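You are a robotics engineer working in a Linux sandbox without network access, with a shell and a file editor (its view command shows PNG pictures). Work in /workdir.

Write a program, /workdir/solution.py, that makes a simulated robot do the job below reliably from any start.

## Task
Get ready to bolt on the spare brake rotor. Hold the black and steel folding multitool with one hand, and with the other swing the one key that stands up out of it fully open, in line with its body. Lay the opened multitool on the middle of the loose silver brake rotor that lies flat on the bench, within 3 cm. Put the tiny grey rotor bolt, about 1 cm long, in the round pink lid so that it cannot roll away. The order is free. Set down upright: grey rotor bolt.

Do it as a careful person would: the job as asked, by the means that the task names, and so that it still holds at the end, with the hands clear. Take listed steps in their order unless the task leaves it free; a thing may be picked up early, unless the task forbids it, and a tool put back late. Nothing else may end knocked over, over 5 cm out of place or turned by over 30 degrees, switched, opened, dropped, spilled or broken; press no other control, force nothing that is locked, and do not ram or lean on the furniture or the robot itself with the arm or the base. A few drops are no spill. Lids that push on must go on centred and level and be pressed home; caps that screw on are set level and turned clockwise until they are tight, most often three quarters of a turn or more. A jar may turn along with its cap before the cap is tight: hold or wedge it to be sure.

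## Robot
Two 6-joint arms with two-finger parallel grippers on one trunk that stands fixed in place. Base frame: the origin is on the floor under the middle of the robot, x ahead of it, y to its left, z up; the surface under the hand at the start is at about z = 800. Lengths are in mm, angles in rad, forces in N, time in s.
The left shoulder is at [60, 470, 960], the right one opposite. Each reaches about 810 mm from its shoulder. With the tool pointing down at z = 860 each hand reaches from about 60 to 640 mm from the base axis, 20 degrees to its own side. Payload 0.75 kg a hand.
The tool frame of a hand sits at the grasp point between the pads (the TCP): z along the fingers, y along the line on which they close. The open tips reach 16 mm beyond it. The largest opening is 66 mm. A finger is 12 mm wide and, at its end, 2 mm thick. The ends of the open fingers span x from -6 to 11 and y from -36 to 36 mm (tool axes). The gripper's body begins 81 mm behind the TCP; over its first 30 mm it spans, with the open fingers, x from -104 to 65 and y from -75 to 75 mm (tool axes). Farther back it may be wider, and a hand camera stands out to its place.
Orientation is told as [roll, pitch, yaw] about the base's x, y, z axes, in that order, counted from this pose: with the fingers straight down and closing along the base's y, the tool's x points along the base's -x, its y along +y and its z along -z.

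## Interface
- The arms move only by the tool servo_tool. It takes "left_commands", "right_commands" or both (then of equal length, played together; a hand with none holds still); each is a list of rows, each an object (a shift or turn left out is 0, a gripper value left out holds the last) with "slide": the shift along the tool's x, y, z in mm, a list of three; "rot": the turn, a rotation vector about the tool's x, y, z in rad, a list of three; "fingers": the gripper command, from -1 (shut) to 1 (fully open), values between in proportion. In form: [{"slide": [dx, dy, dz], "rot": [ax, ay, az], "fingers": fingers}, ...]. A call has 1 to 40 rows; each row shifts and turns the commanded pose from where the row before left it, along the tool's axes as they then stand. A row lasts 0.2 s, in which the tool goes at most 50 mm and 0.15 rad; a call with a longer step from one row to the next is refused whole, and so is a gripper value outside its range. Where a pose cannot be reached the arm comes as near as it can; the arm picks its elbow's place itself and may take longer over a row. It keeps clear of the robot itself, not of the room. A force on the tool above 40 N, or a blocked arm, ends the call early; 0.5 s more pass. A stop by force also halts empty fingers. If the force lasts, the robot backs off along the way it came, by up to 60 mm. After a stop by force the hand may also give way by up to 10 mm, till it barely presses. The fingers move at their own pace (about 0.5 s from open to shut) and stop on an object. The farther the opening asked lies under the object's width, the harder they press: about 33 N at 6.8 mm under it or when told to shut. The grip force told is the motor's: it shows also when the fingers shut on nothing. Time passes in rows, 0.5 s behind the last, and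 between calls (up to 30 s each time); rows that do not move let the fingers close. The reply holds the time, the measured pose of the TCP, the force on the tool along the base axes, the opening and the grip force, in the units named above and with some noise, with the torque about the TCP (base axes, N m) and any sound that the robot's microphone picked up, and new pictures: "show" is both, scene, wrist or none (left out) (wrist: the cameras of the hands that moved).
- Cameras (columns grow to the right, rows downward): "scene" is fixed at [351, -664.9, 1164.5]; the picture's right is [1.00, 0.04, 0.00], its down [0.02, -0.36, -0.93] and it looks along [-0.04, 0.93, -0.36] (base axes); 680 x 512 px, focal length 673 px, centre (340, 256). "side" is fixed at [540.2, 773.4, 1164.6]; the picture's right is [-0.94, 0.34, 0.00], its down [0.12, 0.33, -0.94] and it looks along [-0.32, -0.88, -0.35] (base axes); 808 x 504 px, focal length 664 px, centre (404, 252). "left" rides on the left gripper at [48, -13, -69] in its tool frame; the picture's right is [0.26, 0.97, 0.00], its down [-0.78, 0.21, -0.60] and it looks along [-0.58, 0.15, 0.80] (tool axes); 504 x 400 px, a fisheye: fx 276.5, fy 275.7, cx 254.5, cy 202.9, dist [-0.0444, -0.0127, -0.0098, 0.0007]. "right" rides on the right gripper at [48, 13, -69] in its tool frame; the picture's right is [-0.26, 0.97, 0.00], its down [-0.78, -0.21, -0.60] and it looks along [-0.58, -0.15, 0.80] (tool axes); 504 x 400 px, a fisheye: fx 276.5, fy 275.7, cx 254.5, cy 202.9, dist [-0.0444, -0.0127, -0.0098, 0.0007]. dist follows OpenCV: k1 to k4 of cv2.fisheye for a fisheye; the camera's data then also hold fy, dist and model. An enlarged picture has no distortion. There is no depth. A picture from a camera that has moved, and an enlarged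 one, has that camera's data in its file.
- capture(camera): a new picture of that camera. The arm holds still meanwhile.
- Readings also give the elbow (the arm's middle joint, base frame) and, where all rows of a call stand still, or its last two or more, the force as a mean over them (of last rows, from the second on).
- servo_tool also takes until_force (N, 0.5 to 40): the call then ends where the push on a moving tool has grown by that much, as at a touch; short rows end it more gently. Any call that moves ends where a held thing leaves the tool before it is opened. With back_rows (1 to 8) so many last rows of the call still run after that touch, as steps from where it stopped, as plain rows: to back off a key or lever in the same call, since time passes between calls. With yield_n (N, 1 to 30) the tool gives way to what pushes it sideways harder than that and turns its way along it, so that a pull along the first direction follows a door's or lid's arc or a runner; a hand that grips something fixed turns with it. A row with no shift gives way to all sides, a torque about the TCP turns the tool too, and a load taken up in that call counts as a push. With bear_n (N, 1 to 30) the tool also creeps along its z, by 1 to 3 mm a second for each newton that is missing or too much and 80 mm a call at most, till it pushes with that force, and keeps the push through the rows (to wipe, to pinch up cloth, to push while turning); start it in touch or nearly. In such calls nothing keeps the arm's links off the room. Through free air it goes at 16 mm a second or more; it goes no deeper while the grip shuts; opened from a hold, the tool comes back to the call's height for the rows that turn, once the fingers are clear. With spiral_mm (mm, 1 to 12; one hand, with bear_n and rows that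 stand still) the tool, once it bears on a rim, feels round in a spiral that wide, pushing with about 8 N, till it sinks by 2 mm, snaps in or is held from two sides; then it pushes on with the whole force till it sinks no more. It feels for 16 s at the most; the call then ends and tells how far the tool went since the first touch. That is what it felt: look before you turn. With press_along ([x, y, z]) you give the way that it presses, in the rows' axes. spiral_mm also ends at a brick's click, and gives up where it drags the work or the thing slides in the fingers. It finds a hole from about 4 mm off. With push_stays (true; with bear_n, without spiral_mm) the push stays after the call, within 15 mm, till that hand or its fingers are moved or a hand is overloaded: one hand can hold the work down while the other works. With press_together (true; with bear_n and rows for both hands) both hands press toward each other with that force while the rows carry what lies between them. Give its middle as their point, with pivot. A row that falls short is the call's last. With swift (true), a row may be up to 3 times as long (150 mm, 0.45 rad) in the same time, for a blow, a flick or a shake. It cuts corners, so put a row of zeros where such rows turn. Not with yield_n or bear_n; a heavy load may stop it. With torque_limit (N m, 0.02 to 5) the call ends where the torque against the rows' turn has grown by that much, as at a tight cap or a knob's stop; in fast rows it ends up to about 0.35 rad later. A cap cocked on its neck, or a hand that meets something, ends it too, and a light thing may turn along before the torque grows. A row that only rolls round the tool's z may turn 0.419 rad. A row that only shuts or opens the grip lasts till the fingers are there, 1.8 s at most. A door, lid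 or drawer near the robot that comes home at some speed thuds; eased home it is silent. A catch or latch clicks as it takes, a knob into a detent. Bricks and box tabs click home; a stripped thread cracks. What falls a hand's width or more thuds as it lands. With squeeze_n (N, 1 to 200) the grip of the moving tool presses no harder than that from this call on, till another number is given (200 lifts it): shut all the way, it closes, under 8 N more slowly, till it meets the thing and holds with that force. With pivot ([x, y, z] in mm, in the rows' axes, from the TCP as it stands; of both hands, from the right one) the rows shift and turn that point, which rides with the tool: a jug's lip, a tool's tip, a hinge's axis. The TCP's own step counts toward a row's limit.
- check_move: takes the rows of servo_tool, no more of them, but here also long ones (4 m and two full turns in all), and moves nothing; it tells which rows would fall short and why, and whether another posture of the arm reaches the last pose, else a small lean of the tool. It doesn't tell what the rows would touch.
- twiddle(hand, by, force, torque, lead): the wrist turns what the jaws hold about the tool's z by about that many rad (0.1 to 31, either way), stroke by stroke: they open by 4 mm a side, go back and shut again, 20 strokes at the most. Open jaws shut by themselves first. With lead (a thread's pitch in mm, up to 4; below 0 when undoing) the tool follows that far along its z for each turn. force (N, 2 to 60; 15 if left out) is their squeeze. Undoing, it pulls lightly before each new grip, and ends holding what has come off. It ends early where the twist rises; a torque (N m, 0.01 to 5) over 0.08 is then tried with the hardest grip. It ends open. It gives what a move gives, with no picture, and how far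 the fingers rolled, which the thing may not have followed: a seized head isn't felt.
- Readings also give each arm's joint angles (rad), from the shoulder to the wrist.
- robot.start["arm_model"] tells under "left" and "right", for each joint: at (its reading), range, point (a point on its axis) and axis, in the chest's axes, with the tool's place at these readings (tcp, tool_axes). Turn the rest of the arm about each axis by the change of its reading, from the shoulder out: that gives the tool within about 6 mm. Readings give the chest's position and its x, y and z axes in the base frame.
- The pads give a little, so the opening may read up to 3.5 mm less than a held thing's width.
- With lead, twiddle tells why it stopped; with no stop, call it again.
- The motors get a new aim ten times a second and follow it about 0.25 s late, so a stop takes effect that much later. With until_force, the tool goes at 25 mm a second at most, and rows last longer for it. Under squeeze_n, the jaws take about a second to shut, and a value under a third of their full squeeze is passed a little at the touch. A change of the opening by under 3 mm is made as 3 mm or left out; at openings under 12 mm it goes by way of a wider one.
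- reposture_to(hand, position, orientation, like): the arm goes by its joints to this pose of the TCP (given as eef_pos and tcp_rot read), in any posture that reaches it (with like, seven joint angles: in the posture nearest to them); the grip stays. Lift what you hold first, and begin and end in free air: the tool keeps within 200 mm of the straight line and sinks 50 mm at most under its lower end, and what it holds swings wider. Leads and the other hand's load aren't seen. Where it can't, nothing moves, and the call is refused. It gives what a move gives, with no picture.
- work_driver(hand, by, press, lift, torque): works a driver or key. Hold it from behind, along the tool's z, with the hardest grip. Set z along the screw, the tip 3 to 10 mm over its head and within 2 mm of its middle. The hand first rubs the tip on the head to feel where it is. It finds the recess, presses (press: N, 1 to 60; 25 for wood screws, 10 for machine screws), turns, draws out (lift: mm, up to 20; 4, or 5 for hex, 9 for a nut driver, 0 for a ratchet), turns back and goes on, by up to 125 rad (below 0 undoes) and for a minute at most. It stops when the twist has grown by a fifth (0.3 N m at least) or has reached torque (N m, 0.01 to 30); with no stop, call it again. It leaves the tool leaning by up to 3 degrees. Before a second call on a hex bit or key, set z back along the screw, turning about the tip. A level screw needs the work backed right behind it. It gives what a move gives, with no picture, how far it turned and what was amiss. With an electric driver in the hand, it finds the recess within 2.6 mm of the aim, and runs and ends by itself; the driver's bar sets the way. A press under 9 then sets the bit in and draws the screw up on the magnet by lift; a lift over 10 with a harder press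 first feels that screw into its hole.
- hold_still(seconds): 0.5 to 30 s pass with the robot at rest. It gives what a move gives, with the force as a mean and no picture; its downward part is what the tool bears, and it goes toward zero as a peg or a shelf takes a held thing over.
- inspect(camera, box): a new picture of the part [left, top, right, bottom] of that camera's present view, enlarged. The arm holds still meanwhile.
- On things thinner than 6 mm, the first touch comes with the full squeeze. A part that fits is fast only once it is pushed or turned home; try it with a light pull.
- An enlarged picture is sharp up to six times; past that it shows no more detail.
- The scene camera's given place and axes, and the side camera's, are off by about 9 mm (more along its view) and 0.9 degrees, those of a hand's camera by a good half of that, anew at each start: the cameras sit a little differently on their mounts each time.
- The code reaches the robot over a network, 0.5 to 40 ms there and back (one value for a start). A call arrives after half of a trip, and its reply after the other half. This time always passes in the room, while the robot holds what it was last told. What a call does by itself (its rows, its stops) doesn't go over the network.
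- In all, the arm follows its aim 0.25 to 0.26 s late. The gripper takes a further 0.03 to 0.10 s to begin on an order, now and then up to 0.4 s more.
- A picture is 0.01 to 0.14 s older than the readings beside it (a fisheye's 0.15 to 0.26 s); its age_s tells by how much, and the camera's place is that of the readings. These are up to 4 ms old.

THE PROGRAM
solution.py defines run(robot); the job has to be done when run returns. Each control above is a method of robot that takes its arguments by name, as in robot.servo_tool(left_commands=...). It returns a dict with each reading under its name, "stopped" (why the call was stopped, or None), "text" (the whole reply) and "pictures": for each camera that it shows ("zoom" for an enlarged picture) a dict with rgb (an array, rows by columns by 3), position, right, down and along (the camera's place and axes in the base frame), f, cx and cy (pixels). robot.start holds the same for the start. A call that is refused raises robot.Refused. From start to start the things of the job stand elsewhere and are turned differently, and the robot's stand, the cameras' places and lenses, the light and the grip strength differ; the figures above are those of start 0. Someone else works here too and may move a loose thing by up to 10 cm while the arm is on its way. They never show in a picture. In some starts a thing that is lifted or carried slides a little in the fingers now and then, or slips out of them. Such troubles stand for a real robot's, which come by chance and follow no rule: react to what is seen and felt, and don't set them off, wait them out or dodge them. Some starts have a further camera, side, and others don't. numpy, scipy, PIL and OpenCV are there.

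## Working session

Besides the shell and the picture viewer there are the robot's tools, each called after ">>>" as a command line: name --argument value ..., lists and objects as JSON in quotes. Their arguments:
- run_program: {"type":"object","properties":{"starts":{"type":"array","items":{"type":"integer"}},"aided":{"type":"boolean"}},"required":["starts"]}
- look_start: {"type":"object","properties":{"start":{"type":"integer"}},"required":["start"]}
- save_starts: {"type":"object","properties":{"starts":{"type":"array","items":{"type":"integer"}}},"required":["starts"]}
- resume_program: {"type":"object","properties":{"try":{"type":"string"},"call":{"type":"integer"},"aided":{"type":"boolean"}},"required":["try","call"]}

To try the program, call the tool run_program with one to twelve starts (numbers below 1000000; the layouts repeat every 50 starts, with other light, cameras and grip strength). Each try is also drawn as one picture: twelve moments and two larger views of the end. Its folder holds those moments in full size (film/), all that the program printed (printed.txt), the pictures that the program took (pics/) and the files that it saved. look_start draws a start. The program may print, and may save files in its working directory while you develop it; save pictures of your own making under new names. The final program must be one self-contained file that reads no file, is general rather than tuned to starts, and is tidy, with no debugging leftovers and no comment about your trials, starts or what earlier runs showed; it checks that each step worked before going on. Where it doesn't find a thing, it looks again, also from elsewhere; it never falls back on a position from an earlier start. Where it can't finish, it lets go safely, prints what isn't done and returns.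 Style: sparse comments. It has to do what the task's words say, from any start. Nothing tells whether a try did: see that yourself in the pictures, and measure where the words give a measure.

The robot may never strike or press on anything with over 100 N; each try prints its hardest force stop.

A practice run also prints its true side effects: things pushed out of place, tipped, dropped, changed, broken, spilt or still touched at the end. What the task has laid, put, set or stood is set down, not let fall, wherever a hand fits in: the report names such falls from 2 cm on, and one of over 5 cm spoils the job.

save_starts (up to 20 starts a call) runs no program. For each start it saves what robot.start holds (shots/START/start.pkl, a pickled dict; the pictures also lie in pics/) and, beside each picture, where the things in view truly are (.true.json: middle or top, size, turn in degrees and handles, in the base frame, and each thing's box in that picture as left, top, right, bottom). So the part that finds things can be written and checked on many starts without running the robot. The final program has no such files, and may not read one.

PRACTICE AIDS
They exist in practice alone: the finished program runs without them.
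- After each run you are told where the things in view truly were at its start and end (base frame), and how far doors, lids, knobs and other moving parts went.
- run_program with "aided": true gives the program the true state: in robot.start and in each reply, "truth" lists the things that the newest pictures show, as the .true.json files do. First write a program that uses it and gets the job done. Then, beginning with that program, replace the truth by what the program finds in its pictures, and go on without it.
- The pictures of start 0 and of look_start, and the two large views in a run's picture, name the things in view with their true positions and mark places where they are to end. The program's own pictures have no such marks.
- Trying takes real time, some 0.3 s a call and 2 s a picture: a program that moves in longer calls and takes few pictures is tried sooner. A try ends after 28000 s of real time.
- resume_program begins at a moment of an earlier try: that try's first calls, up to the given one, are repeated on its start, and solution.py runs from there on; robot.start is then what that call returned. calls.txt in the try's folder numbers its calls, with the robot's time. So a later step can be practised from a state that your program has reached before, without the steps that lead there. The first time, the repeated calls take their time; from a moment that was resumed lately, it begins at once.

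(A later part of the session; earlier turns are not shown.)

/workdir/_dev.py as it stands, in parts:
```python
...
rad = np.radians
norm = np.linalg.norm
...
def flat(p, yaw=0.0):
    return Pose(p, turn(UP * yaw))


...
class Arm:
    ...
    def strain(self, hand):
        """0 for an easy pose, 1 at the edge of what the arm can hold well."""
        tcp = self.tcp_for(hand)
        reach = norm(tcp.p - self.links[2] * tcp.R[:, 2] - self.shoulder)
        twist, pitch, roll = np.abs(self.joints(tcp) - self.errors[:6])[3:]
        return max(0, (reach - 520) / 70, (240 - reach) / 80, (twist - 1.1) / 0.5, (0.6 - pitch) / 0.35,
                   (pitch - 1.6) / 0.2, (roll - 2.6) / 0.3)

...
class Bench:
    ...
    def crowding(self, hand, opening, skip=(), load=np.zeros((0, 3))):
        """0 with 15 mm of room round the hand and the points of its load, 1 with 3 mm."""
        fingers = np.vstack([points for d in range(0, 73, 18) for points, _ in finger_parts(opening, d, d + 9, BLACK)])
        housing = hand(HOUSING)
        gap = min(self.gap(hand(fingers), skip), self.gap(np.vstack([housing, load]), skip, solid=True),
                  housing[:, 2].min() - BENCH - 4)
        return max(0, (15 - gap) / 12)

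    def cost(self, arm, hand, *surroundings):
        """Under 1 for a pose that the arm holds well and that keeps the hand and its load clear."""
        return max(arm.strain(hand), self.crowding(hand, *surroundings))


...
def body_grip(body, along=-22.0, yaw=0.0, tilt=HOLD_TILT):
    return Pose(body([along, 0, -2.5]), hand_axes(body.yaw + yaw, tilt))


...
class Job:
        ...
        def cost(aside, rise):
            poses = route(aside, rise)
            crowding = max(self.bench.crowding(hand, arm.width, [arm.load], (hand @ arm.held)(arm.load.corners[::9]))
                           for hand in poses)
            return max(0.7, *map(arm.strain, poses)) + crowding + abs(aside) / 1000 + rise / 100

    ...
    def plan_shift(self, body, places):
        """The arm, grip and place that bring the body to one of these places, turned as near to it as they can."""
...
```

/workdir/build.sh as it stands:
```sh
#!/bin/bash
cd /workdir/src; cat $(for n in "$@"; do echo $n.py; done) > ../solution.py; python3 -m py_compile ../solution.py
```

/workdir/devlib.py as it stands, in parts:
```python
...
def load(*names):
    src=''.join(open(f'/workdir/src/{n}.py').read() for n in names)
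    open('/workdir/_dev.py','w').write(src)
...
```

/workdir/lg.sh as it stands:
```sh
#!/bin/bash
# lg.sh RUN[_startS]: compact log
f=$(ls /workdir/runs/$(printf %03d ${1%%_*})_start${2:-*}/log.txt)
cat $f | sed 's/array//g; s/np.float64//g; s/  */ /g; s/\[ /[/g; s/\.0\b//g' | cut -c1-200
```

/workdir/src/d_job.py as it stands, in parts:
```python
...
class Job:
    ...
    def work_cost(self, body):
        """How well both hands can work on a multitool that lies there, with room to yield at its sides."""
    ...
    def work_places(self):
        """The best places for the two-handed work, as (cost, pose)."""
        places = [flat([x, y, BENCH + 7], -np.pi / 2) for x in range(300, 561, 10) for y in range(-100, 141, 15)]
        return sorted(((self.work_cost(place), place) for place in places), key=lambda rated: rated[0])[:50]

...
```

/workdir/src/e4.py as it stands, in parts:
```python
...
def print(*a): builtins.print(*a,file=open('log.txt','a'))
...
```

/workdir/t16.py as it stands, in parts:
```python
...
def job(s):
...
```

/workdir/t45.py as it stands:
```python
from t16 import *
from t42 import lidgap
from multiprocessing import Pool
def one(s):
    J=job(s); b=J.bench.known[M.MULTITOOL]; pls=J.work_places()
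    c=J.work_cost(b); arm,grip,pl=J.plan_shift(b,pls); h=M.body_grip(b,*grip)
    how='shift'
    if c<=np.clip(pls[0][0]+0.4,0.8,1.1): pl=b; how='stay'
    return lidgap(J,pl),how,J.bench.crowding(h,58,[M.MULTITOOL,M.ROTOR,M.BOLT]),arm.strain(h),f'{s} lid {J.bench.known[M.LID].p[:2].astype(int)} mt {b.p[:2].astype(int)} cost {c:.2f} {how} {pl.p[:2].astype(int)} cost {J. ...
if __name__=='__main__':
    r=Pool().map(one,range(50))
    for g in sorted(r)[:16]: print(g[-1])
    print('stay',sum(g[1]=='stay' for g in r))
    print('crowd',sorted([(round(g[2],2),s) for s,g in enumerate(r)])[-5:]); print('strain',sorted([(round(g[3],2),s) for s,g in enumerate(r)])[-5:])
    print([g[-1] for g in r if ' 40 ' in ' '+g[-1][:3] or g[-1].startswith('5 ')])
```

```bash
cd /workdir && cat > t46.py <<'E'
from t16 import *
for s in (40,5):
    J=job(s); print([(round(c,2),p.p[:2].astype(int).tolist()) for c,p in J.work_places()[:14]])
    xs=range(500,581,10)
    print('    ',*[f'{x:4d}' for x in xs])
    for y in range(65,-71,-15):
        print(f'{y:4d}',*[f'{min(J.work_cost(M.flat([x,y,807],-np.pi/2)),9):4.2f}' for x in xs])
E
python3 t46.py; sed -n '/def work_cost/,/return cost/p' src/d_job.py
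```

```text
[(np.float64(0.74), [320, 140]), (np.float64(0.82), [310, 140]), (np.float64(0.84), [310, 125]), (np.float64(0.89), [550, -10]), (np.float64(0.9), [300, 140]), (np.float64(0.91), [540, -10]), (np.float64(0.91), [540, -25]), (np.float64(0.91), [540, 5]), (np.float64(0.92), [300, 125]), (np.float64(0.93), [300, 110]), (np.float64(0.93), [550, 5]), (np.float64(0.94), [330, 140]), (np.float64(0.94), [540, 20]), (np.float64(1.0), [550, -25])]
      500  510  520  530  540  550  560  570  580
  65 2.25 1.76 1.19 1.28 1.38 1.47 1.57 1.68 1.79
  50 2.25 2.25 1.74 1.12 1.22 1.32 1.43 1.54 1.66
  35 2.25 2.25 2.22 1.43 1.08 1.19 1.30 1.41 1.53
  20 2.25 2.25 2.25 1.69 0.94 1.06 1.17 1.29 1.40
   5 2.25 2.25 2.25 1.75 0.91 0.93 1.05 1.16 1.28
 -10 2.25 2.25 2.25 1.74 0.91 0.89 1.01 1.13 1.25
 -25 2.25 2.25 2.25 1.74 0.91 1.00 1.12 1.24 1.36
 -40 2.25 2.25 2.25 1.75 1.01 1.13 1.24 1.36 1.48
 -55 2.25 2.25 2.25 1.75 1.23 1.25 1.37 1.48 1.60
 -70 2.25 2.25 2.25 1.75 1.27 1.38 1.49 1.61 1.72
[(np.float64(0.74), [320, 140]), (np.float64(0.76), [330, 140]), (np.float64(0.76), [540, -10]), (np.float64(0.81), [340, 140]), (np.float64(0.81), [540, 5]), (np.float64(0.82), [310, 140]), (np.float64(0.82), [320, 125]), (np.float64(0.83), [530, 20]), (np.float64(0.84), [530, 5]), (np.float64(0.84), [310, 125]), (np.float64(0.88), [540, -25]), (np.float64(0.88), [550, -10]), (np.float64(0.9), [300, 140]), (np.float64(0.9), [530, -40])]
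      500  510  520  530  540  550  560  570  580
  65 1.18 1.10 1.19 1.28 1.37 1.47 1.56 1.67 1.78
  50 1.66 1.00 1.03 1.12 1.21 1.32 1.43 1.54 1.65
  35 2.25 1.66 0.92 0.96 1.07 1.18 1.30 1.41 1.52
  20 2.25 2.17 1.38 0.83 0.94 1.05 1.17 1.28 1.40
   5 2.25 2.25 1.66 0.84 0.81 0.93 1.04 1.16 1.27
 -10 2.25 2.25 1.75 0.92 0.76 0.88 1.00 1.12 1.25
 -25 2.25 2.25 1.74 0.91 0.88 1.00 1.12 1.24 1.36
 -40 2.25 2.25 1.74 0.90 1.00 1.12 1.24 1.36 1.47
 -55 2.25 2.25 1.74 1.02 1.13 1.24 1.36 1.48 1.59
 -70 2.25 2.25 1.75 1.23 1.26 1.37 1.49 1.60 1.72
    def work_cost(self, body):
        """How well both hands can work on a multitool that lies there, with room to yield at its sides."""
        outline = body(np.vstack([block(np.linspace(-38, 38, 7), (-33, 33), (-7,)),
                                  block((50, 62, 74, 86), (2, 14), (-7,))]))
        cost = self.bench.cost(self.left, body_grip(body), 56, [MULTITOOL], outline)
        for push, angle in ((key_cross, 70), (key_cross, 125), (key_fork, 125), (key_fork, 180)) if cost < 1.5 else ():
            cost = max(cost, self.bench.cost(self.right, push(body, rad(angle)), FORK, [MULTITOOL]))
        return cost
```

```bash
cd /workdir && cat > t46.py <<'E'
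from t16 import *
J=job(40); B=J.bench; rad=np.radians
for xy in ([320,140],[310,140],[550,-10],[540,20]):
    b=M.flat([*xy,807],-np.pi/2)
    print(xy,'work',round(J.work_cost(b),2),'left strain',round(J.left.strain(M.body_grip(b)),2),'crowd',round(B.crowding(M.body_grip(b),56,[M.MULTITOOL]),2),
      'there',[round(B.cost(J.left,M.body_grip(b,-12,0,rad(t)),50,[M.MULTITOOL]),2) for t in (40,47,25,5)],
      'right',[(round(J.right.strain(p(b,rad(a))),2),round(B.crowding(p(b,rad(a)),18,[M.MULTITOOL]),2)) for p,a in ((M.key_cross,70),(M.key_cross,125),(M.key_fork,125),(M.key_fork,180))])
b=B.known[M.MULTITOOL]; print(J.plan_shift(b,J.work_places())[1:][0],J.plan_shift(b,J.work_places())[2].p)
E
python3 t46.py | sed 's/np.float64//g'
```

```text
[320, 140] work 0.74 left strain 0.74 crowd 0.35 there [(0.54), (0.99), (0.22), 0] right [((0.73), 0), ((0.23), 0), ((0.71), 0), ((0.25), (0.7))]
[310, 140] work 0.82 left strain 0.82 crowd 0 there [(0.61), (1.07), (0.27), 0] right [((0.7), (0.01)), ((0.2), (0.01)), ((0.67), 0), ((0.19), (0.09))]
[550, -10] work 0.89 left strain 0.89 crowd 0 there [(1.03), (0.88), (1.46), (2.15)] right [((0.25), 0), ((0.05), 0), ((0.71), 0), ((0.81), 0)]
[540, 20] work 0.94 left strain 0.54 crowd 0 there [(0.68), (0.53), (1.08), (1.75)] right [((0.5), 0), ((0.09), 0), ((0.91), 0), ((0.94), 0)]
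(-12, (0.3490658503988659), (0.8203047484373349)) [540.  20. 807.]
```

```bash
cd /workdir && sed -i 's/(-33, 33), (-7,))/(-37, 37), (-7,))/' src/d_job.py && ./build.sh a_geom b_view c_arm d_job z_spy && python3 t45.py | sed 's/np.float64//g'
```

```text
5 lid [395 -47] mt [565  18] cost 1.21 shift [530  20] cost 0.90 best 0.74 gap 20
21 lid [ 391 -100] mt [569   2] cost 1.12 shift [510   5] cost 0.59 best 0.58 gap 21
29 lid [378 -46] mt [563 -10] cost 1.04 shift [520   5] cost 0.60 best 0.60 gap 24
28 lid [385 -17] mt [538 152] cost 2.32 shift [530   5] cost 0.70 best 0.65 gap 26
6 lid [ 373 -114] mt [ 561 -158] cost 2.30 shift [500 -10] cost 0.29 best 0.29 gap 27
24 lid [355 -53] mt [531  43] cost 1.06 shift [500   5] cost 0.36 best 0.36 gap 28
15 lid [390 -94] mt [ 570 -142] cost 2.25 shift [530 -10] cost 0.65 best 0.58 gap 30
42 lid [ 377 -110] mt [565 -50] cost 1.38 shift [510 -10] cost 0.41 best 0.37 gap 30
13 lid [316 -74] mt [455  17] cost 0.15 stay [455  17] cost 0.15 best 0.15 gap 31
31 lid [329 -33] mt [530 101] cost 1.67 shift [480   5] cost 0.18 best 0.18 gap 32
2 lid [318 -65] mt [470 -66] cost 0.64 stay [470 -66] cost 0.64 best 0.16 gap 33
27 lid [337 -45] mt [522 -90] cost 1.24 shift [490 -10] cost 0.20 best 0.20 gap 34
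32 lid [347  14] mt [527  50] cost 1.09 shift [500 -10] cost 0.30 best 0.30 gap 34
11 lid [337 -58] mt [485  63] cost 0.86 shift [490 -10] cost 0.20 best 0.20 gap 34
48 lid [340 -80] mt [ 470 -138] cost 1.49 shift [490 -10] cost 0.20 best 0.18 gap 35
39 lid [355 -35] mt [ 594 -173] cost 2.80 shift [510 -10] cost 0.41 best 0.41 gap 36
stay 9
crowd [((0.13), 42), ((0.13), 43), ((0.13), 45), ((0.17), 2), ((0.17), 23)]
strain [((0.3), 12), ((0.32), 14), ((0.45), 21), ((0.45), 40), ((0.48), 29)]
['5 lid [395 -47] mt [565  18] cost 1.21 shift [530  20] cost 0.90 best 0.74 gap 20', '40 lid [405 -30] mt [572  18] cost 1.29 shift [320 140] cost 0.74 best 0.74 gap 49']
```

>>> resume_program --try "044_start240" --call 169 --aided true

```text
start 240: the program ran to its end; ended at 563 s after 181 calls; force stops 3, the hardest at 40 N; side effects: none; picture: runs/046_start240/film.png
truly, at the start (base frame, mm): folding multitool middle [572.0, 18.0, 807.0], turned -90.0 degrees; star key middle [580.0, -8.0, 821.0], turned to 70.0 degrees (shut 0.0, open 180.0); slotted brake rotor middle [407.0, 257.0, 801.0], turned 130.0 degrees; spare bolt middle [597.0, -89.0, 805.0], turned 166.0 degrees; pink lid top [405.0, -30.0, 802.0], turned 7.0 degrees; pink tub lid middle [405.0, -30.0, 806.0], turned 7.0 degrees; four millimetre key middle [564.0, 33.0, 807.0], turned to -0.0 degrees (shut 0.0, open 180.0); five millimetre key middle [575.0, 30.0, 807.0], turned to -0.0 degrees (shut 0.0, open 180.0); three millimetre key middle [558.0, -1.0, 807.0], turned to -0.0 degrees (shut 0.0, open 180.0); thinnest hex key middle [586.0, 39.0, 807.0], turned to -0.0 degrees (shut 0.0, open 180.0); cross-head key middle [569.0, 0.0, 807.0], turned to -0.0 degrees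 (shut 0.0, open 180.0)
truly, at the end (base frame, mm): folding multitool middle [409.0, 264.0, 809.0], turned -89.0 degrees; star key middle [418.0, 219.0, 809.0], turned to 180.0 degrees (shut 0.0, open 180.0); slotted brake rotor middle [407.0, 257.0, 801.0], turned 130.0 degrees; spare bolt middle [392.0, -47.0, 807.0], turned 170.0 degrees; pink lid top [405.0, -30.0, 802.0], turned 7.0 degrees; four millimetre key middle [400.0, 279.0, 809.0], turned to -0.0 degrees (shut 0.0, open 180.0); five millimetre key middle [411.0, 277.0, 809.0], turned to -0.0 degrees (shut 0.0, open 180.0); thinnest hex key middle [422.0, 286.0, 809.0], turned to -0.0 degrees (shut 0.0, open 180.0); three millimetre key middle [396.0, 245.0, 809.0], turned to -0.0 degrees (shut 0.0, open 180.0); cross-head key middle [407.0, 247.0, 809.0], turned to -0.0 degrees (shut 0.0, open 180.0); pink rag middle [674.0, -424.0, 816.0], its own corners [[675.0, -274.0, 803.0], [653.0, -524.0, 803.0], [655.0, -567.0, 806.0], [787.0, -359.0, 808.0]], 38% lying open; pink tub lid middle [405.0, -30.0, 806.0], turned 7.0 degrees; green star driver middle [430.0, 829.0, 806.0], turned -90.0 degrees
truly, parts that move: star key turns from 0 (shut) to 180 (open) degrees: 70 at the start, 70 to 180 on the way, 180 at the end; four millimetre key turns from 0 (shut) to 180 (open) degrees: -0 at the start, -0 to -0 on the way, -0 at the end; five millimetre key turns from 0 (shut) to 180 (open) degrees: -0 at the start, -0 to -0 on the way, -0 at the end; three millimetre key turns from 0 (shut) to 180 (open) degrees: -0 at the start, -0 to -0 on the way, -0 at the end; thinnest hex key turns from 0 (shut) to 180 (open) degrees: -0 at the start, -0 to -0 on the way, -0 at the end; cross-head key turns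 from 0 (shut) to 180 (open) degrees: -0 at the start, -0 to -0 on the way, -0 at the end; pliers handle turns from 0 (shut) to 32 (open) degrees: 0 at the start, 0 to 0 on the way, 0 at the end
```

```bash
cd /workdir && ./lg.sh 46 240 | sed -n '/^MULTITOOL_STEP/,$p' | grep -v -e search -e ' fit v.* \(brake\|pink\)' | sed 's/ err \[[^]]*\] \[[^]]*\] lag.*//; s/(//g; s/)//g' | cut -c1-170 | sed -n 1,190p
```

```text
MULTITOOL_STEP #17 t295
 #18 r t299 n20 at [278.9 -409.1 1000.1] err [1.1 -0.4 -0.1] F [-4 -2 -4] w 65.5
 #19 l t302 n10 at [309.5 326.3 966.3] err [1. 0.3 -0.1] F [4 -2 2] w 65.9
 TIPS left [1, 1, 1, 1, 1, 1, 1, 1, 1] [38.1 -8.9 -77.5]
FIND #20 t302 left brake rotor
 #21 l t303 n4 at [310.1 326. 966.7] err [0.2 0.3 -0.1] F [2 -3 0] w 65.9
 SPOT left brake rotor [410.6, 246.4, 800. ], 2, 0 true [407, 257, 801] yaw 130 tilt 0
 #23 l t308 n22 at [410.5 339.7 935. ] err [0.8 0.1 0.9] F [-2 0 -4] w 65.9
 SPOT left brake rotor [405.7, 246.1, 800. ], -1, 0 true [407, 257, 801] yaw 130 tilt 0
 #25 l t313 n22 at [328.2 296.5 936.2] err [-0.6 0.2 0.4] F [6 -1 -3] w 65.9
 SPOT left brake rotor [406.2, 244.1, 800. ], 0, 0 true [407, 257, 801] yaw 130 tilt 0
 #27 l t318 n22 at [321.3 205. 936.3] err [0.2 -1. -0.3] F [1 -1 -2] w 65.9
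 SPOT left brake rotor [406.1, 243. , 800. ], 0, 0 true [407, 257, 801] yaw 130 tilt 0
FIND #28 t318 left pink lid
 #29 l t323 n22 at [356.8 40. 966.9] err [-0.1 -0.2 -0.1] F [2 -5 1] w 65.9
 SPOT left pink lid [396.2, -44. , 800. ], 0, 0 true [405, -30, 806] yaw 7 tilt 0
FIND #30 t323 left multitool
 #31 l t325 n7 at [448.1 71.8 965.8] err [0.3 0. 0.9] F [-1 2 -3] w 65.9
 fit v15 multitool 0.80 by [-1.7 2. 2.2] to [529.3 -20. 805.2] yaw -92 tilt 0.2 [0.62, 0.63, 0.62, 0.43, 0.63, 0.22, 0.35, 0.63, 0.27, 0.62, 0.8, 0.62, 0.8, 0.62, 0.79]
 SPOT left multitool [528.8, -19.1, 807. ], -92, 0 true [525, -12, 807] yaw -90 tilt 0 key 125.4
 #34 l t330 n15 at [461.2 -30.3 890.3] err [-0.3 -1.5 -0.1] F [-1 1 -2] w 65.9
 #35 l t331 n4 at [463.4 -30.3 888.4] err [-0.6 -0.8 -0.7] F [-5 11 -3] w 65.9
KEY #35 t331 left
 fit v17 multitool 0.70 by [-7.7 -1.2 4. ] to [530.2 -19. 807. ] yaw -92 tilt 0.6 [0.6, 0.6, 0.31, 0.3, 0.39, 0.29, 0.6, 0.6, 0.6, 0.6, 0.7, 0.6, 0.7, 0.6, 0.7]
 SPOT left multitool [530.2, -18.9, 807. ], -92, 0 true [525, -12, 807] yaw -90 tilt 0 key 125.4
 key v18 125 clarity 0.98 body yaw -92 true [525, -12, 807] yaw -90 tilt 0 key 125.4
SHIFT #38 t331 [530.2 -18.9 807. ] 
PLAN_SHIFT #38 t331 [530.2 -18.9 807. ] 
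 -> plan_shift ['left', [-12, 0, 0.44], [320., 125., 807.], -90]
DRAG #38 t331 left 0 0.44
 #39 l t338 n25 at [532.7 39.5 919.1] err [-2.5 0.5 -5.4] F [14 -9 4] w 26.1
 fit v20 multitool 0.79 by [0.5 -0.2 2.5] to [529.4 -17.9 809.5] yaw -92 tilt 0.5 [0.63, 0.63, 0.63, 0.26, 0.21, 0.22, 0.23, 0.23, 0.24, 0.6, 0.79, 0.61, 0.79, 0.61, 0.79
 SPOT left multitool [529.9, -17.9, 807. ], -92, 0 true [525, -12, 807] yaw -90 tilt 0 key 125.4
 #42 l t342 n12 at [530. 15.6 855.1] err [1.8 -1.3 -1.8] F [-11 10 -4] w 26.1
 fit v21 multitool 0.77 by [-0.5 1.7 1.7] to [529.4 -17.5 804.7] yaw -92 tilt 0.3 [0.59, 0.59, 0.59, 0.16, 0.16, 0.3, 0.24, 0.22, 0.27, 0.59, 0.77, 0.59, 0.77, 0.59, 0.77
 SPOT left multitool [529.3, -17.1, 807. ], -92, 0 true [525, -12, 807] yaw -90 tilt 0 key 125.4
 TEXT ['stopped in row 3 left hand: the force on the tool passed its limit at 40 N the readings are from after the stop; the commanded pose is now the measured one']
 #44 l t344 n13 at [527.3 13.7 844. ] err [6.5 -3.3 -30.1] F [-1 1 -2] w 26.1
TROUBLE the left arm stopped in row 3 left hand: the force on the tool passed its limit at 40 N the readings are from after the stop; the commanded pose is now the measur
RECOVER #44 t344
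 #45 r t345 n4 at [279.5 -409.4 1001.1] err [0.5 -0.7 -1.1] F [-1 0 -1] w 65.5
 #47 l t348 n4 at [528. 13.5 847.4] err [5. -2.5 -33.1] F [-3 3 -2] w 37.1
 TEXT ['stopped in row 3 left hand: the force on the tool passed its limit at 40 N the readings are from after the stop; the commanded pose is now the measured one']
 #48 l t349 n6 at [528.8 16.2 863. ] err [-4.2 0.7 31.9] F [-20 16 -1] w 37.1
MULTITOOL_STEP #49 t350
FIND #49 t350 left multitool
 TEXT ['stopped in row 5 left hand: the force on the tool passed its limit at 40 N the readings are from after the stop; the commanded pose is now the measured one']
 #50 l t351 n5 at [528.2 29.9 889.5] err [0.2 -0.2 0.5] F [-11 8 -4] w 37.1
TROUBLE the left arm stopped in row 5 left hand: the force on the tool passed its limit at 40 N the readings are from after the stop; the commanded pose is now the measur
RECOVER #50 t351
 #51 r t353 n4 at [279.4 -409.2 1001.5] err [0.6 -0.5 -1.5] F [0 -2 0] w 65.5
 #53 l t355 n4 at [527.9 30.6 888.2] err [1.4 -0.5 1.3] F [-19 16 -5] w 48
 #54 l t361 n25 at [278.8 410.2 1005.2] err [1.2 1.1 -5.2] F [5 -1 7] w 65.9
MULTITOOL_STEP #55 t362
FIND #55 t362 left multitool
 #56 l t367 n23 at [492.8 66.7 962. ] err [2.5 -2.1 4. ] F [8 -6 3] w 65.9
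 fit v23 multitool 0.72 by [-0.3 2.6 1.5] to [530.3 -19.6 804.5] yaw -92 tilt 1.1 [0.57, 0.57, 0.57, 0.2, 0.22, 0.23, 0.22, 0.21, 0.28, 0.58, 0.72, 0.58, 0.71, 0.58, 0.71
 SPOT left multitool [530.1, -19.1, 807. ], -92, 0 true [525, -12, 807] yaw -90 tilt 0 key 125.4
 SPOT left pink lid [413.5, -38.7, 800. ], 0, 0 true [405, -30, 806] yaw 7 tilt 0
 #61 l t372 n21 at [462.4 -27.7 888.6] err [1.3 1.1 0.7] F [-5 12 -3] w 65.9
 #62 l t374 n4 at [463.3 -29.9 885.7] err [2.3 -0.8 0.3] F [-7 13 -3] w 65.9
KEY #62 t374 left
 fit v27 multitool 0.69 by [-8.1 -1.2 4.3] to [531.1 -19. 807.3] yaw -92 tilt 0.4 [0.61, 0.61, 0.61, 0.3, 0.4, 0.29, 0.61, 0.61, 0.61, 0.61, 0.69, 0.61, 0.69, 0.61, 0.69]
 SPOT left multitool [531.2, -19. , 807. ], -92, 0 true [525, -12, 807] yaw -90 tilt 0 key 125.4
 key v28 125 clarity 0.98 body yaw -92 true [525, -12, 807] yaw -90 tilt 0 key 125.4
SHIFT #65 t374 [531.2 -19. 807. ] 
PLAN_SHIFT #65 t374 [531.2 -19. 807. ] 
 -> plan_shift ['right', [4, 3.14, 0.7], [320., 125., 807.], -90]
 #66 l t381 n26 at [280.9 408.8 999.5] err [-0.9 -0.3 0.5] F [9 -4 5] w 65.9
DRAG #66 t381 right 3.14 0.7
 #67 r t386 n23 at [529.9 -93.5 897.5] err [0.1 -1.2 0.3] F [-6 -3 -3] w 25.7
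 fit v30 multitool 0.70 by [0.2 -4.9 3.1] to [528.8 -17.4 806.1] yaw -91 tilt 0.8 [0.55, 0.56, 0.56, 0.27, 0.27, 0.25, 0.2, 0.23, 0.26, 0.56, 0.7, 0.55, 0.7, 0.56, 0.7]
 SPOT right multitool [528.4, -17.8, 807. ], -91, 0 true [525, -12, 807] yaw -90 tilt 0 key 125.4
 #70 r t389 n11 at [528.7 -51.1 848.1] err [0.2 -0.7 -0.4] F [-14 -7 -3] w 25.7
 fit v31 multitool 0.68 by [0.5 0.9 -1.1] to [528.9 -18.2 805.9] yaw -91 tilt 0.6 [0.58, 0.57, 0.58, 0.31, 0.25, 0.31, 0.22, 0.28, 0.32, 0.57, 0.68, 0.57, 0.68, 0.57, 0.6
 SPOT right multitool [528.7, -18.9, 807. ], -91, 0 true [525, -12, 807] yaw -90 tilt 0 key 125.4
 #72 r t393 n13 at [529.4 -23.1 819.2] err [0.4 -0.8 0.1] F [2 0 -2] w 25.7
 #73 r t395 n3 at [529.1 -22.7 818.3] err [-1.3 -0.5 -1.3] F [-16 -11 -1] w 25.7
 #74 r t396 n3 at [529.9 -23.3 816.1] err [-0.3 -1.2 -1.1] F [-15 -10 -2] w 25.7
 #75 r t397 n3 at [529.3 -21.7 815. ] err [-1.8 -0.6 -0.4] F [2 2 -1] w 25.7
 #76 r t398 n3 at [529.9 -21.3 814.9] err [-3.1 -1.2 -1.2] F [-2 -1 -1] w 25.7
 #77 r t399 n3 at [529.9 -21.7 814.9] err [-3.7 -1.2 -2.7] F [-15 -10 0] w 25.4
 #78 r t402 n11 at [555.5 -19.5 814.5] err [1.4 -3.9 -0.6] F [17 11 4] w 25
 #79 r t403 n3 at [555.9 -19.8 815.8] err [-0.6 -0.4 -1.2] F [-16 -10 0] w 25.7
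 -> multitool_step None
MULTITOOL_STEP #79 t403
 #80 r t405 n8 at [554.7 -81.1 888.7] err [0.1 -1.2 1.6] F [16 7 0] w 25.7
 #81 r t410 n24 at [279.1 -408.9 999.7] err [0.9 -0.2 0.3] F [5 1 4] w 65.5
FIND #81 t410 left multitool
 #82 l t415 n22 at [493.6 66.1 965.6] err [1.3 -0.6 0.6] F [-13 10 -8] w 65.9
 fit v33 multitool 0.68 by [1.8 -2.8 -5.6] to [556.5 -19.1 805.4] yaw -91 tilt 0.7 [0.54, 0.54, 0.54, 0.28, 0.26, 0.25, 0.54, 0.34, 0.24, 0.56, 0.68, 0.56, 0.68, 0.57, 0.
 SPOT left multitool [556.2, -18.7, 807. ], -91, 0 true [550, -11, 807] yaw -89 tilt 0 key 125.4
 SPOT left pink lid [412.6, -38.9, 800. ], 0, 0 true [405, -30, 806] yaw 7 tilt 0
 #87 l t421 n21 at [488.2 -30.8 889. ] err [1.1 -0.5 0.3] F [0 -2 0] w 65.9
 #88 l t423 n4 at [490.7 -31.9 886.8] err [0.7 -1. 0.4] F [2 -3 0] w 65.9
KEY #88 t423 left
 fit v37 multitool 0.83 by [0.7 0.4 -0.6] to [557. -18.3 806.4] yaw -91 tilt 0.2 [0.78, 0.78, 0.78, 0.77, 0.77, 0.38, 0.78, 0.78, 0.29, 0.78, 0.83, 0.78, 0.83, 0.78, 0.83
 SPOT left multitool [556.8, -18.2, 807. ], -91, 0 true [550, -11, 807] yaw -89 tilt 0 key 125.4
 key v38 126 clarity 0.98 body yaw -91 true [550, -11, 807] yaw -89 tilt 0 key 125.4
 #92 l t430 n27 at [279.8 409.1 999.1] err [0.2 0. 0.9] F [4 -3 2] w 65.9
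FIND #92 t430 left brake rotor
 #93 l t433 n15 at [363.7 325.5 967.3] err [0.1 0.3 -0.6] F [0 0 0] w 65.9
 SPOT left brake rotor [420. , 254.1, 800. ], 0, 0 true [407, 257, 801] yaw 130 tilt 0
 #95 l t438 n18 at [558.4 84.1 889.5] err [0.8 0.1 -0. ] F [-11 6 -3] w 58.1
 #96 l t439 n4 at [559. 78.8 884.6] err [0.3 0.8 0.3] F [11 -6 0] w 58.1
 fit v41 multitool 0.73 by [-0.5 7.7 4.1] to [555. -17. 807.1] yaw -91 tilt 0.2 [0.6, 0.6, 0.6, 0.27, 0.26, 0.3, 0.26, 0.27, 0.23, 0.6, 0.73, 0.6, 0.73, 0.6, 0.73]
 SPOT left multitool [555., -17., 807.], -91, 0 true [550, -11, 807] yaw -89 tilt 0 key 125.4
 #99 l t443 n11 at [555.7 35.8 837.1] err [0.3 -0.4 0.2] F [0 0 -1] w 58.1
 fit v42 multitool 0.74 by [0.6 1.7 0.2] to [555.6 -17.9 807.2] yaw -91 tilt 0.7 [0.58, 0.58, 0.6, 0.24, 0.29, 0.35, 0.25, 0.22, 0.34, 0.59, 0.74, 0.59, 0.74, 0.59, 0.74]
 SPOT left multitool [555.6, -18. , 807. ], -91, 0 true [550, -11, 807] yaw -89 tilt 0 key 125.4
 #101 l t446 n7 at [556.1 14.7 816. ] err [-0. -0.1 -0.7] F [-10 6 -1] w 58.1
 fit v43 multitool 0.73 by [0.1 -2.1 -0.8] to [555.7 -17.5 806.2] yaw -91 tilt 0.6 [0.63, 0.63, 0.63, 0.18, 0.29, 0.37, 0.25, 0.34, 0.24, 0.64, 0.73, 0.63, 0.73, 0.63, 0.
 SPOT left multitool [555.7, -17. , 807. ], -91, 0 true [550, -11, 807] yaw -89 tilt 0 key 125.4
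 #103 l t449 n6 at [557.2 5. 806.8] err [-1.5 1.1 -1.7] F [-6 4 0] w 58.1
 #104 l t450 n3 at [556.2 5.3 803.8] err [0.7 0.1 0.3] F [-9 6 -1] w 57.7
TAKE #104 t450 left multitool [555.7 -17. 807. ] 
 #105 l t452 n7 at [556. 5.2 804.3] err [0.3 -0. -0. ] F [-8 5 0] w 38.6
SWING_KEY #105 t452
 #106 r t458 n22 at [474.5 -70.7 888.8] err [1.6 0.5 0.2] F [-1 1 -2] w 39.8
 #107 r t459 n6 at [503.5 -68.1 865.4] err [-0.3 0.3 0.4] F [-2 -2 0] w 39.8
KEY #107 t459 right
 fit v45 multitool 0.86 by [0.1 1. 0.1] to [554.5 -19.9 807.1] yaw -90 tilt 0.2 [0.82, 0.82, 0.82, 0.82, 0.82, 0.82, 0.82, 0.82, 0.47, 0.82, 0.86, 0.82, 0.85, 0.82, 0.86]
 SPOT right multitool [554.5, -19.9, 807. ], -90, 0 true [551, -11, 808] yaw -89 tilt 0 key 125.4
 key v46 125 clarity 0.95 body yaw -90 true [551, -11, 808] yaw -89 tilt 0 key 125.4
 #111 l t462 n5 at [555.7 7.1 804.4] err [2.1 -0.6 -0.6] F [27 -20 10] w 38.6
 #112 r t463 n5 at [477.3 -70.5 889.3] err [0.1 0.3 1. ] F [4 7 -2] w 39.8
 #113 r t466 n11 at [540.2 -80.6 890.5] err [-0. 0.2 -0.4] F [-12 -10 -6] w 17.6
 #114 r t468 n4 at [542.5 -81.3 885.3] err [-0.4 -0.8 1.8] F [9 8 1] w 17.6
 fit v48 multitool 0.76 by [-0.6 0.3 -0.4] to [553.9 -17. 806.6] yaw -90 tilt 0.5 [0.51, 0.5, 0.52, 0.22, 0.25, 0.29, 0.53, 0.24, 0.21, 0.54, 0.76, 0.53, 0.76, 0.53, 0.76
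 SPOT right multitool [553.8, -17.1, 807. ], -90, 0 true [550, -9, 807] yaw -89 tilt 0 key 125.4
 #117 r t471 n8 at [555.6 -74.5 853.4] err [-0. 0.6 -1.2] F [-14 -12 -5] w 17.6
 fit v49 multitool 0.74 by [0.5 1. -0.2] to [553. -17.3 806.8] yaw -90 tilt 0.6 [0.53, 0.48, 0.54, 0.45, 0.24, 0.43, 0.26, 0.23, 0.17, 0.52, 0.74, 0.52, 0.74, 0.53, 0.74]
 SPOT right multitool [552.9, -17.4, 807. ], -90, 0 true [550, -8, 807] yaw -89 tilt 0 key 125.4
 #119 r t474 n6 at [558.7 -76.3 839.7] err [1.1 -0.5 -0.1] F [-3 -3 -3] w 17.6
STROKE #119 t474 [552.9 -17.4 807. ] key_fork 2.18 3.25 0.16
 #120 r t475 n5 at [556.5 -78.5 839.9] err [2.3 4. -5.2] F [6 9 2] w 18.7
 STEP behind [2.9 -4.1 -4.8] push [0. -3.6 -3.5] true [550, -8, 807] yaw -89 tilt 0 key 125.7 Fl [10 -10 10]
 #121 r t477 n5 at [555.7 -84.2 832. ] err [3.4 1.7 -2.1] F [-3 3 2] w 18.7
 STEP behind [3.2 -2.6 -1.5] push [1.4 -4.7 -6.7] true [550, -8, 807] yaw -89 tilt 0 key 139.8 Fl [9 -10 8]
 #122 r t478 n5 at [556.3 -89.2 825.2] err [2.4 0.1 -0.5] F [-2 4 6] w 18.3
 STEP behind [2.2 -0.9 0.1] push [3. -4.7 -8.3] true [550, -8, 807] yaw -89 tilt 0 key 152.3 Fl [9 -9 9]
 #123 r t480 n5 at [557.2 -91.5 819.7] err [1.5 0.8 -0.1] F [-5 3 5] w 18.3
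 STEP behind [1. -1.3 -0.1] push [4.1 -3.8 -9. ] true [550, -8, 807] yaw -89 tilt 0 key 161.3 Fl [9 -8 8]
 #124 r t481 n5 at [557.1 -93.3 812.5] err [1.4 0.4 1.1] F [-1 5 6] w 18.3
 STEP behind [0.9 -1.2 1.1] push [4.7 -3. -9.6] true [550, -8, 807] yaw -89 tilt 0 key 172.1 Fl [7 -8 9]
 #125 r t483 n5 at [557.5 -93.5 807.5] err [1.1 1.5 0.3] F [17 16 9] w 17.9
 STEP behind [0.3 -1.9 -0.1] push [5.1 -2.2 -9.5] true [550, -8, 807] yaw -89 tilt 0 key 180 Fl [8 -9 9]
 #126 r t484 n5 at [560.5 -94.6 807.8] err [-1.9 3.2 -4.7] F [-9 -2 7] w 17.9
 STEP behind [-2.8 -0.7 -5.2] push [5.3 -1.8 -10. ] true [550, -8, 807] yaw -89 tilt 0 key 180 Fl [6 -6 10]
 #127 r t486 n5 at [560.7 -95. 807.5] err [-2.3 2.7 -4.5] F [21 16 12] w 18.3
 STEP behind [-2.9 -0.1 -5. ] push [3.9 -2.1 -12.6] true [550, -8, 807] yaw -89 tilt 0 key 180 Fl [6 -8 10]
 #128 r t487 n3 at [561.7 -94.5 811.6] err [-0.5 2. -3.7] F [-19 -13 -3] w 17.6
 #129 r t489 n7 at [559.9 -101.5 834. ] err [-0.7 -0.6 1.5] F [4 2 -2] w 17.6
 #130 l t490 n3 at [555.3 7.8 804.1] err [0.1 0.1 0.2] F [19 -11 0] w 38.6
 #131 r t492 n6 at [553.1 -116. 889.7] err [1.3 -0.5 0.3] F [-6 -3 -3] w 17.6
 #132 r t496 n16 at [474.2 -71.7 889.8] err [-0.1 1.3 0.7] F [4 4 -1] w 39.8
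 #133 r t498 n6 at [501.3 -69.4 865.2] err [0.1 -0. 0.1] F [-3 -4 -3] w 39.8
KEY #133 t498 right
 fit v51 multitool 0.87 by [1.5 1.2 -0.9] to [553.1 -17.1 806.1] yaw -89 tilt 0.3 [0.83, 0.82, 0.83, 0.83, 0.83, 0.83, 0.82, 0.82, 0.82, 0.83, 0.87, 0.83, 0.86, 0.83, 0.8
 SPOT right multitool [553.3, -17.3, 807. ], -89, 0 true [550, -8, 807] yaw -89 tilt 0 key 180
 key v52 181 clarity 0.97 body yaw -89 true [550, -8, 807] yaw -89 tilt 0 key 180
 #137 r t500 n5 at [475.1 -71.4 890.3] err [-0.3 1.2 0.1] F [1 2 -2] w 39.8
 #138 r t505 n22 at [278.4 -408.8 999. ] err [1.6 -0. 1. ] F [-1 -1 -3] w 65.5
 HELD v53 [0.73, 0.74, 0.73, 0.43, 0.38] change [0.3 0.2 2.5] [-0.9 -7.4 0. ] [-18.5 -0. 12.9] at [554.5 -14.7 807.2] -91 0.9 true [549, -8, 807] yaw -89 tilt 0 key 180
CARRY #139 t505 left [420.5 282.4 805.8]
 #140 l t508 n8 at [554.7 8.9 820.2] err [4.6 -0.4 3.2] F [-1 1 -4] w 38.6
 #141 l t509 n3 at [553.5 7.6 821.6] err [2.6 -1.5 3.1] F [7 -6 -3] w 38.6
 #142 l t514 n25 at [422.7 282.6 825. ] err [0.1 2.3 -0.3] F [6 0 -4] w 38.6
 HELD v54 [0.66, 0.66, 0.64, 0.27, 0.35] change [-0.2 0.2 2.2] [0.4 -7.9 0.2] [-18.5 -0. 12.9] at [422.2 260.3 828.1] -91 0.4 true [410, 263, 829] yaw -89 tilt 1 key 180
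 SPOT left brake rotor [419.9, 256.2, 800. ], 0, 0 true [407, 257, 801] yaw 130 tilt 0
CARRY #145 t514 left [420.2 284.5 805.8]
 #146 l t516 n4 at [421.3 284.8 824.2] err [0.6 1.1 0.3] F [7 1 -4] w 38.6
 HELD v57 [0.61, 0.61, 0.49, 0.29, 0.36] change [0.4 0.2 2.5] [-1. -7.2 0. ] [-18.5 -0. 12.9] at [420.9 262.4 827.4] -91 0.2 true [409, 265, 828] yaw -89 tilt 1 key 180
 SPOT left brake rotor [419.7, 256. , 800. ], 0, 0 true [407, 257, 801] yaw 130 tilt 0
PUT_DOWN #149 t516 left [420.1 284.4 805.8]
 #150 l t518 n6 at [420.4 284.5 810.3] err [1.1 0.4 1.1] F [3 -1 -5] w 38.6
 #151 l t519 n3 at [420.2 284.4 808.9] err [0. 0.1 -0.1] F [0 2 -2] w 38.6
 #152 l t520 n3 at [420.4 284.4 806. ] err [0.9 0.3 0.9] F [-1 -1 -2] w 38.6
 #153 l t522 n3 at [420.5 284.4 805.9] err [-0. 0.4 -0. ] F [0 2 -2] w 38.6
 #154 l t523 n3 at [420.8 284.4 805.8] err [-1. 0.8 -1. ] F [0 2 0] w 38.6
 #155 l t524 n3 at [421.6 284.1 806.1] err [-2.4 1.5 -2.2] F [-3 0 1] w 38.6
 #156 l t526 n4 at [421.7 284.3 805.8] err [-2. 1.6 -2.1] F [-4 0 0] w 48.8
 -> multitool_step None
MULTITOOL_STEP #156 t526
FIND #156 t526 left multitool
 #157 l t528 n9 at [422.9 362.8 890.5] err [-0.2 0.7 -0.5] F [6 0 0] w 48.8
 #158 l t532 n16 at [365.2 333.4 966.1] err [0.3 0.4 0.6] F [6 -3 1] w 65.5
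 fit v61 multitool 0.61 by [1.8 -0.6 -0.3] to [421.9 261.1 808.7] yaw -90 tilt 0 [0.52, 0.52, 0.52, 0.52, 0.52, 0.52, 0.18, 0.19, 0.22, 0.52, 0.61, 0.52, 0.61, 0.52, 0.61
 SPOT left multitool [421.9, 261.2, 809. ], -90, 0 true [409, 264, 809] yaw -89 tilt 0 key 180
 SPOT left pink lid None true [405, -30, 806] yaw 7 tilt 0
```

```bash
cd /workdir && cat > t47.py <<'E'
from t16 import *
J=job(40); A=J.left; print('links',A.links)
rows=[]
for f in sorted(glob.glob('runs/0[2-4]*/moves.pkl')):
    try: calls,moves=pickle.load(open(f,'rb'))
    except Exception: continue
    for m in moves:
        if 'F' not in m or 'aims' not in m: continue
        r=lambda q:np.sqrt(A.links[0]**2+A.links[1]**2+2*A.links[0]*A.links[1]*np.cos(q[2]))
        rows.append((r(m['q']),max(r(q) for q in m['aims']),np.linalg.norm(m['F']),m['kind']=='push',m['arm']=='left',f[5:17],m['n']))
a=np.array([r[:5] for r in rows],float)
for lo in range(480,620,10):
    k=(a[:,0]>=lo)&(a[:,0]<lo+10)
    s=''
    for p in (0,1):
        v=a[k&(a[:,3]==p),2]
        s+=f' | push {p} n {len(v):4d} '+(f'med {np.median(v):4.0f} p90 {np.percentile(v,90):4.0f} max {v.max():4.0f}' if len(v) else '')
    print(lo,f'strain {(lo+5-520)/70:.2f}',s)
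for r in rows:
    if r[5].startswith('046') and r[6] in (39,42,44,48,50,111,103,104): print(np.round(r[:3]),r[6])
E
python3 t47.py; grep -l "passed its limit" runs/*/log.txt
```

```text
links (np.float64(305.88406300426965), np.float64(299.93669332044055), np.float64(199.71534743228926))
480 strain -0.50  | push 0 n  408 med    5 p90   12 max   16 | push 1 n  185 med    8 p90   16 max   23
490 strain -0.36  | push 0 n  476 med    6 p90   13 max   24 | push 1 n  230 med    8 p90   16 max   24
500 strain -0.21  | push 0 n  457 med    6 p90   13 max   21 | push 1 n  215 med    7 p90   14 max   25
510 strain -0.07  | push 0 n  540 med    7 p90   15 max   24 | push 1 n  230 med    8 p90   16 max   24
520 strain 0.07  | push 0 n  672 med    7 p90   15 max   25 | push 1 n  380 med    8 p90   16 max   25
530 strain 0.21  | push 0 n  494 med    8 p90   16 max   22 | push 1 n  321 med    9 p90   18 max   27
540 strain 0.36  | push 0 n  507 med    8 p90   17 max   25 | push 1 n  159 med   11 p90   20 max   26
550 strain 0.50  | push 0 n  489 med   10 p90   19 max   31 | push 1 n  195 med   11 p90   20 max   29
560 strain 0.64  | push 0 n  212 med   10 p90   22 max   30 | push 1 n  105 med   13 p90   25 max   30
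570 strain 0.79  | push 0 n  188 med   11 p90   23 max   34 | push 1 n   53 med   18 p90   25 max   30
580 strain 0.93  | push 0 n  163 med   11 p90   23 max   33 | push 1 n  128 med   14 p90   23 max   35
590 strain 1.07  | push 0 n   82 med   19 p90   33 max   39 | push 1 n   25 med   17 p90   30 max   35
600 strain 1.21  | push 0 n    8 med    8 p90   21 max   30 | push 1 n    7 med   19 p90   22 max   23
610 strain 1.36  | push 0 n    0  | push 1 n    0 
[601. 601.  17.] 39
[602. 602.  15.] 42
[599. 602.   2.] 44
[598. 598.  26.] 48
[594. 597.  14.] 50
[587. 589.   7.] 103
[586. 588.  10.] 104
[586. 586.  35.] 111
runs/014_start4/log.txt
runs/015_start4/log.txt
runs/023_start1/log.txt
runs/029_start40/log.txt
runs/034_start40/log.txt
runs/046_start240/log.txt
```

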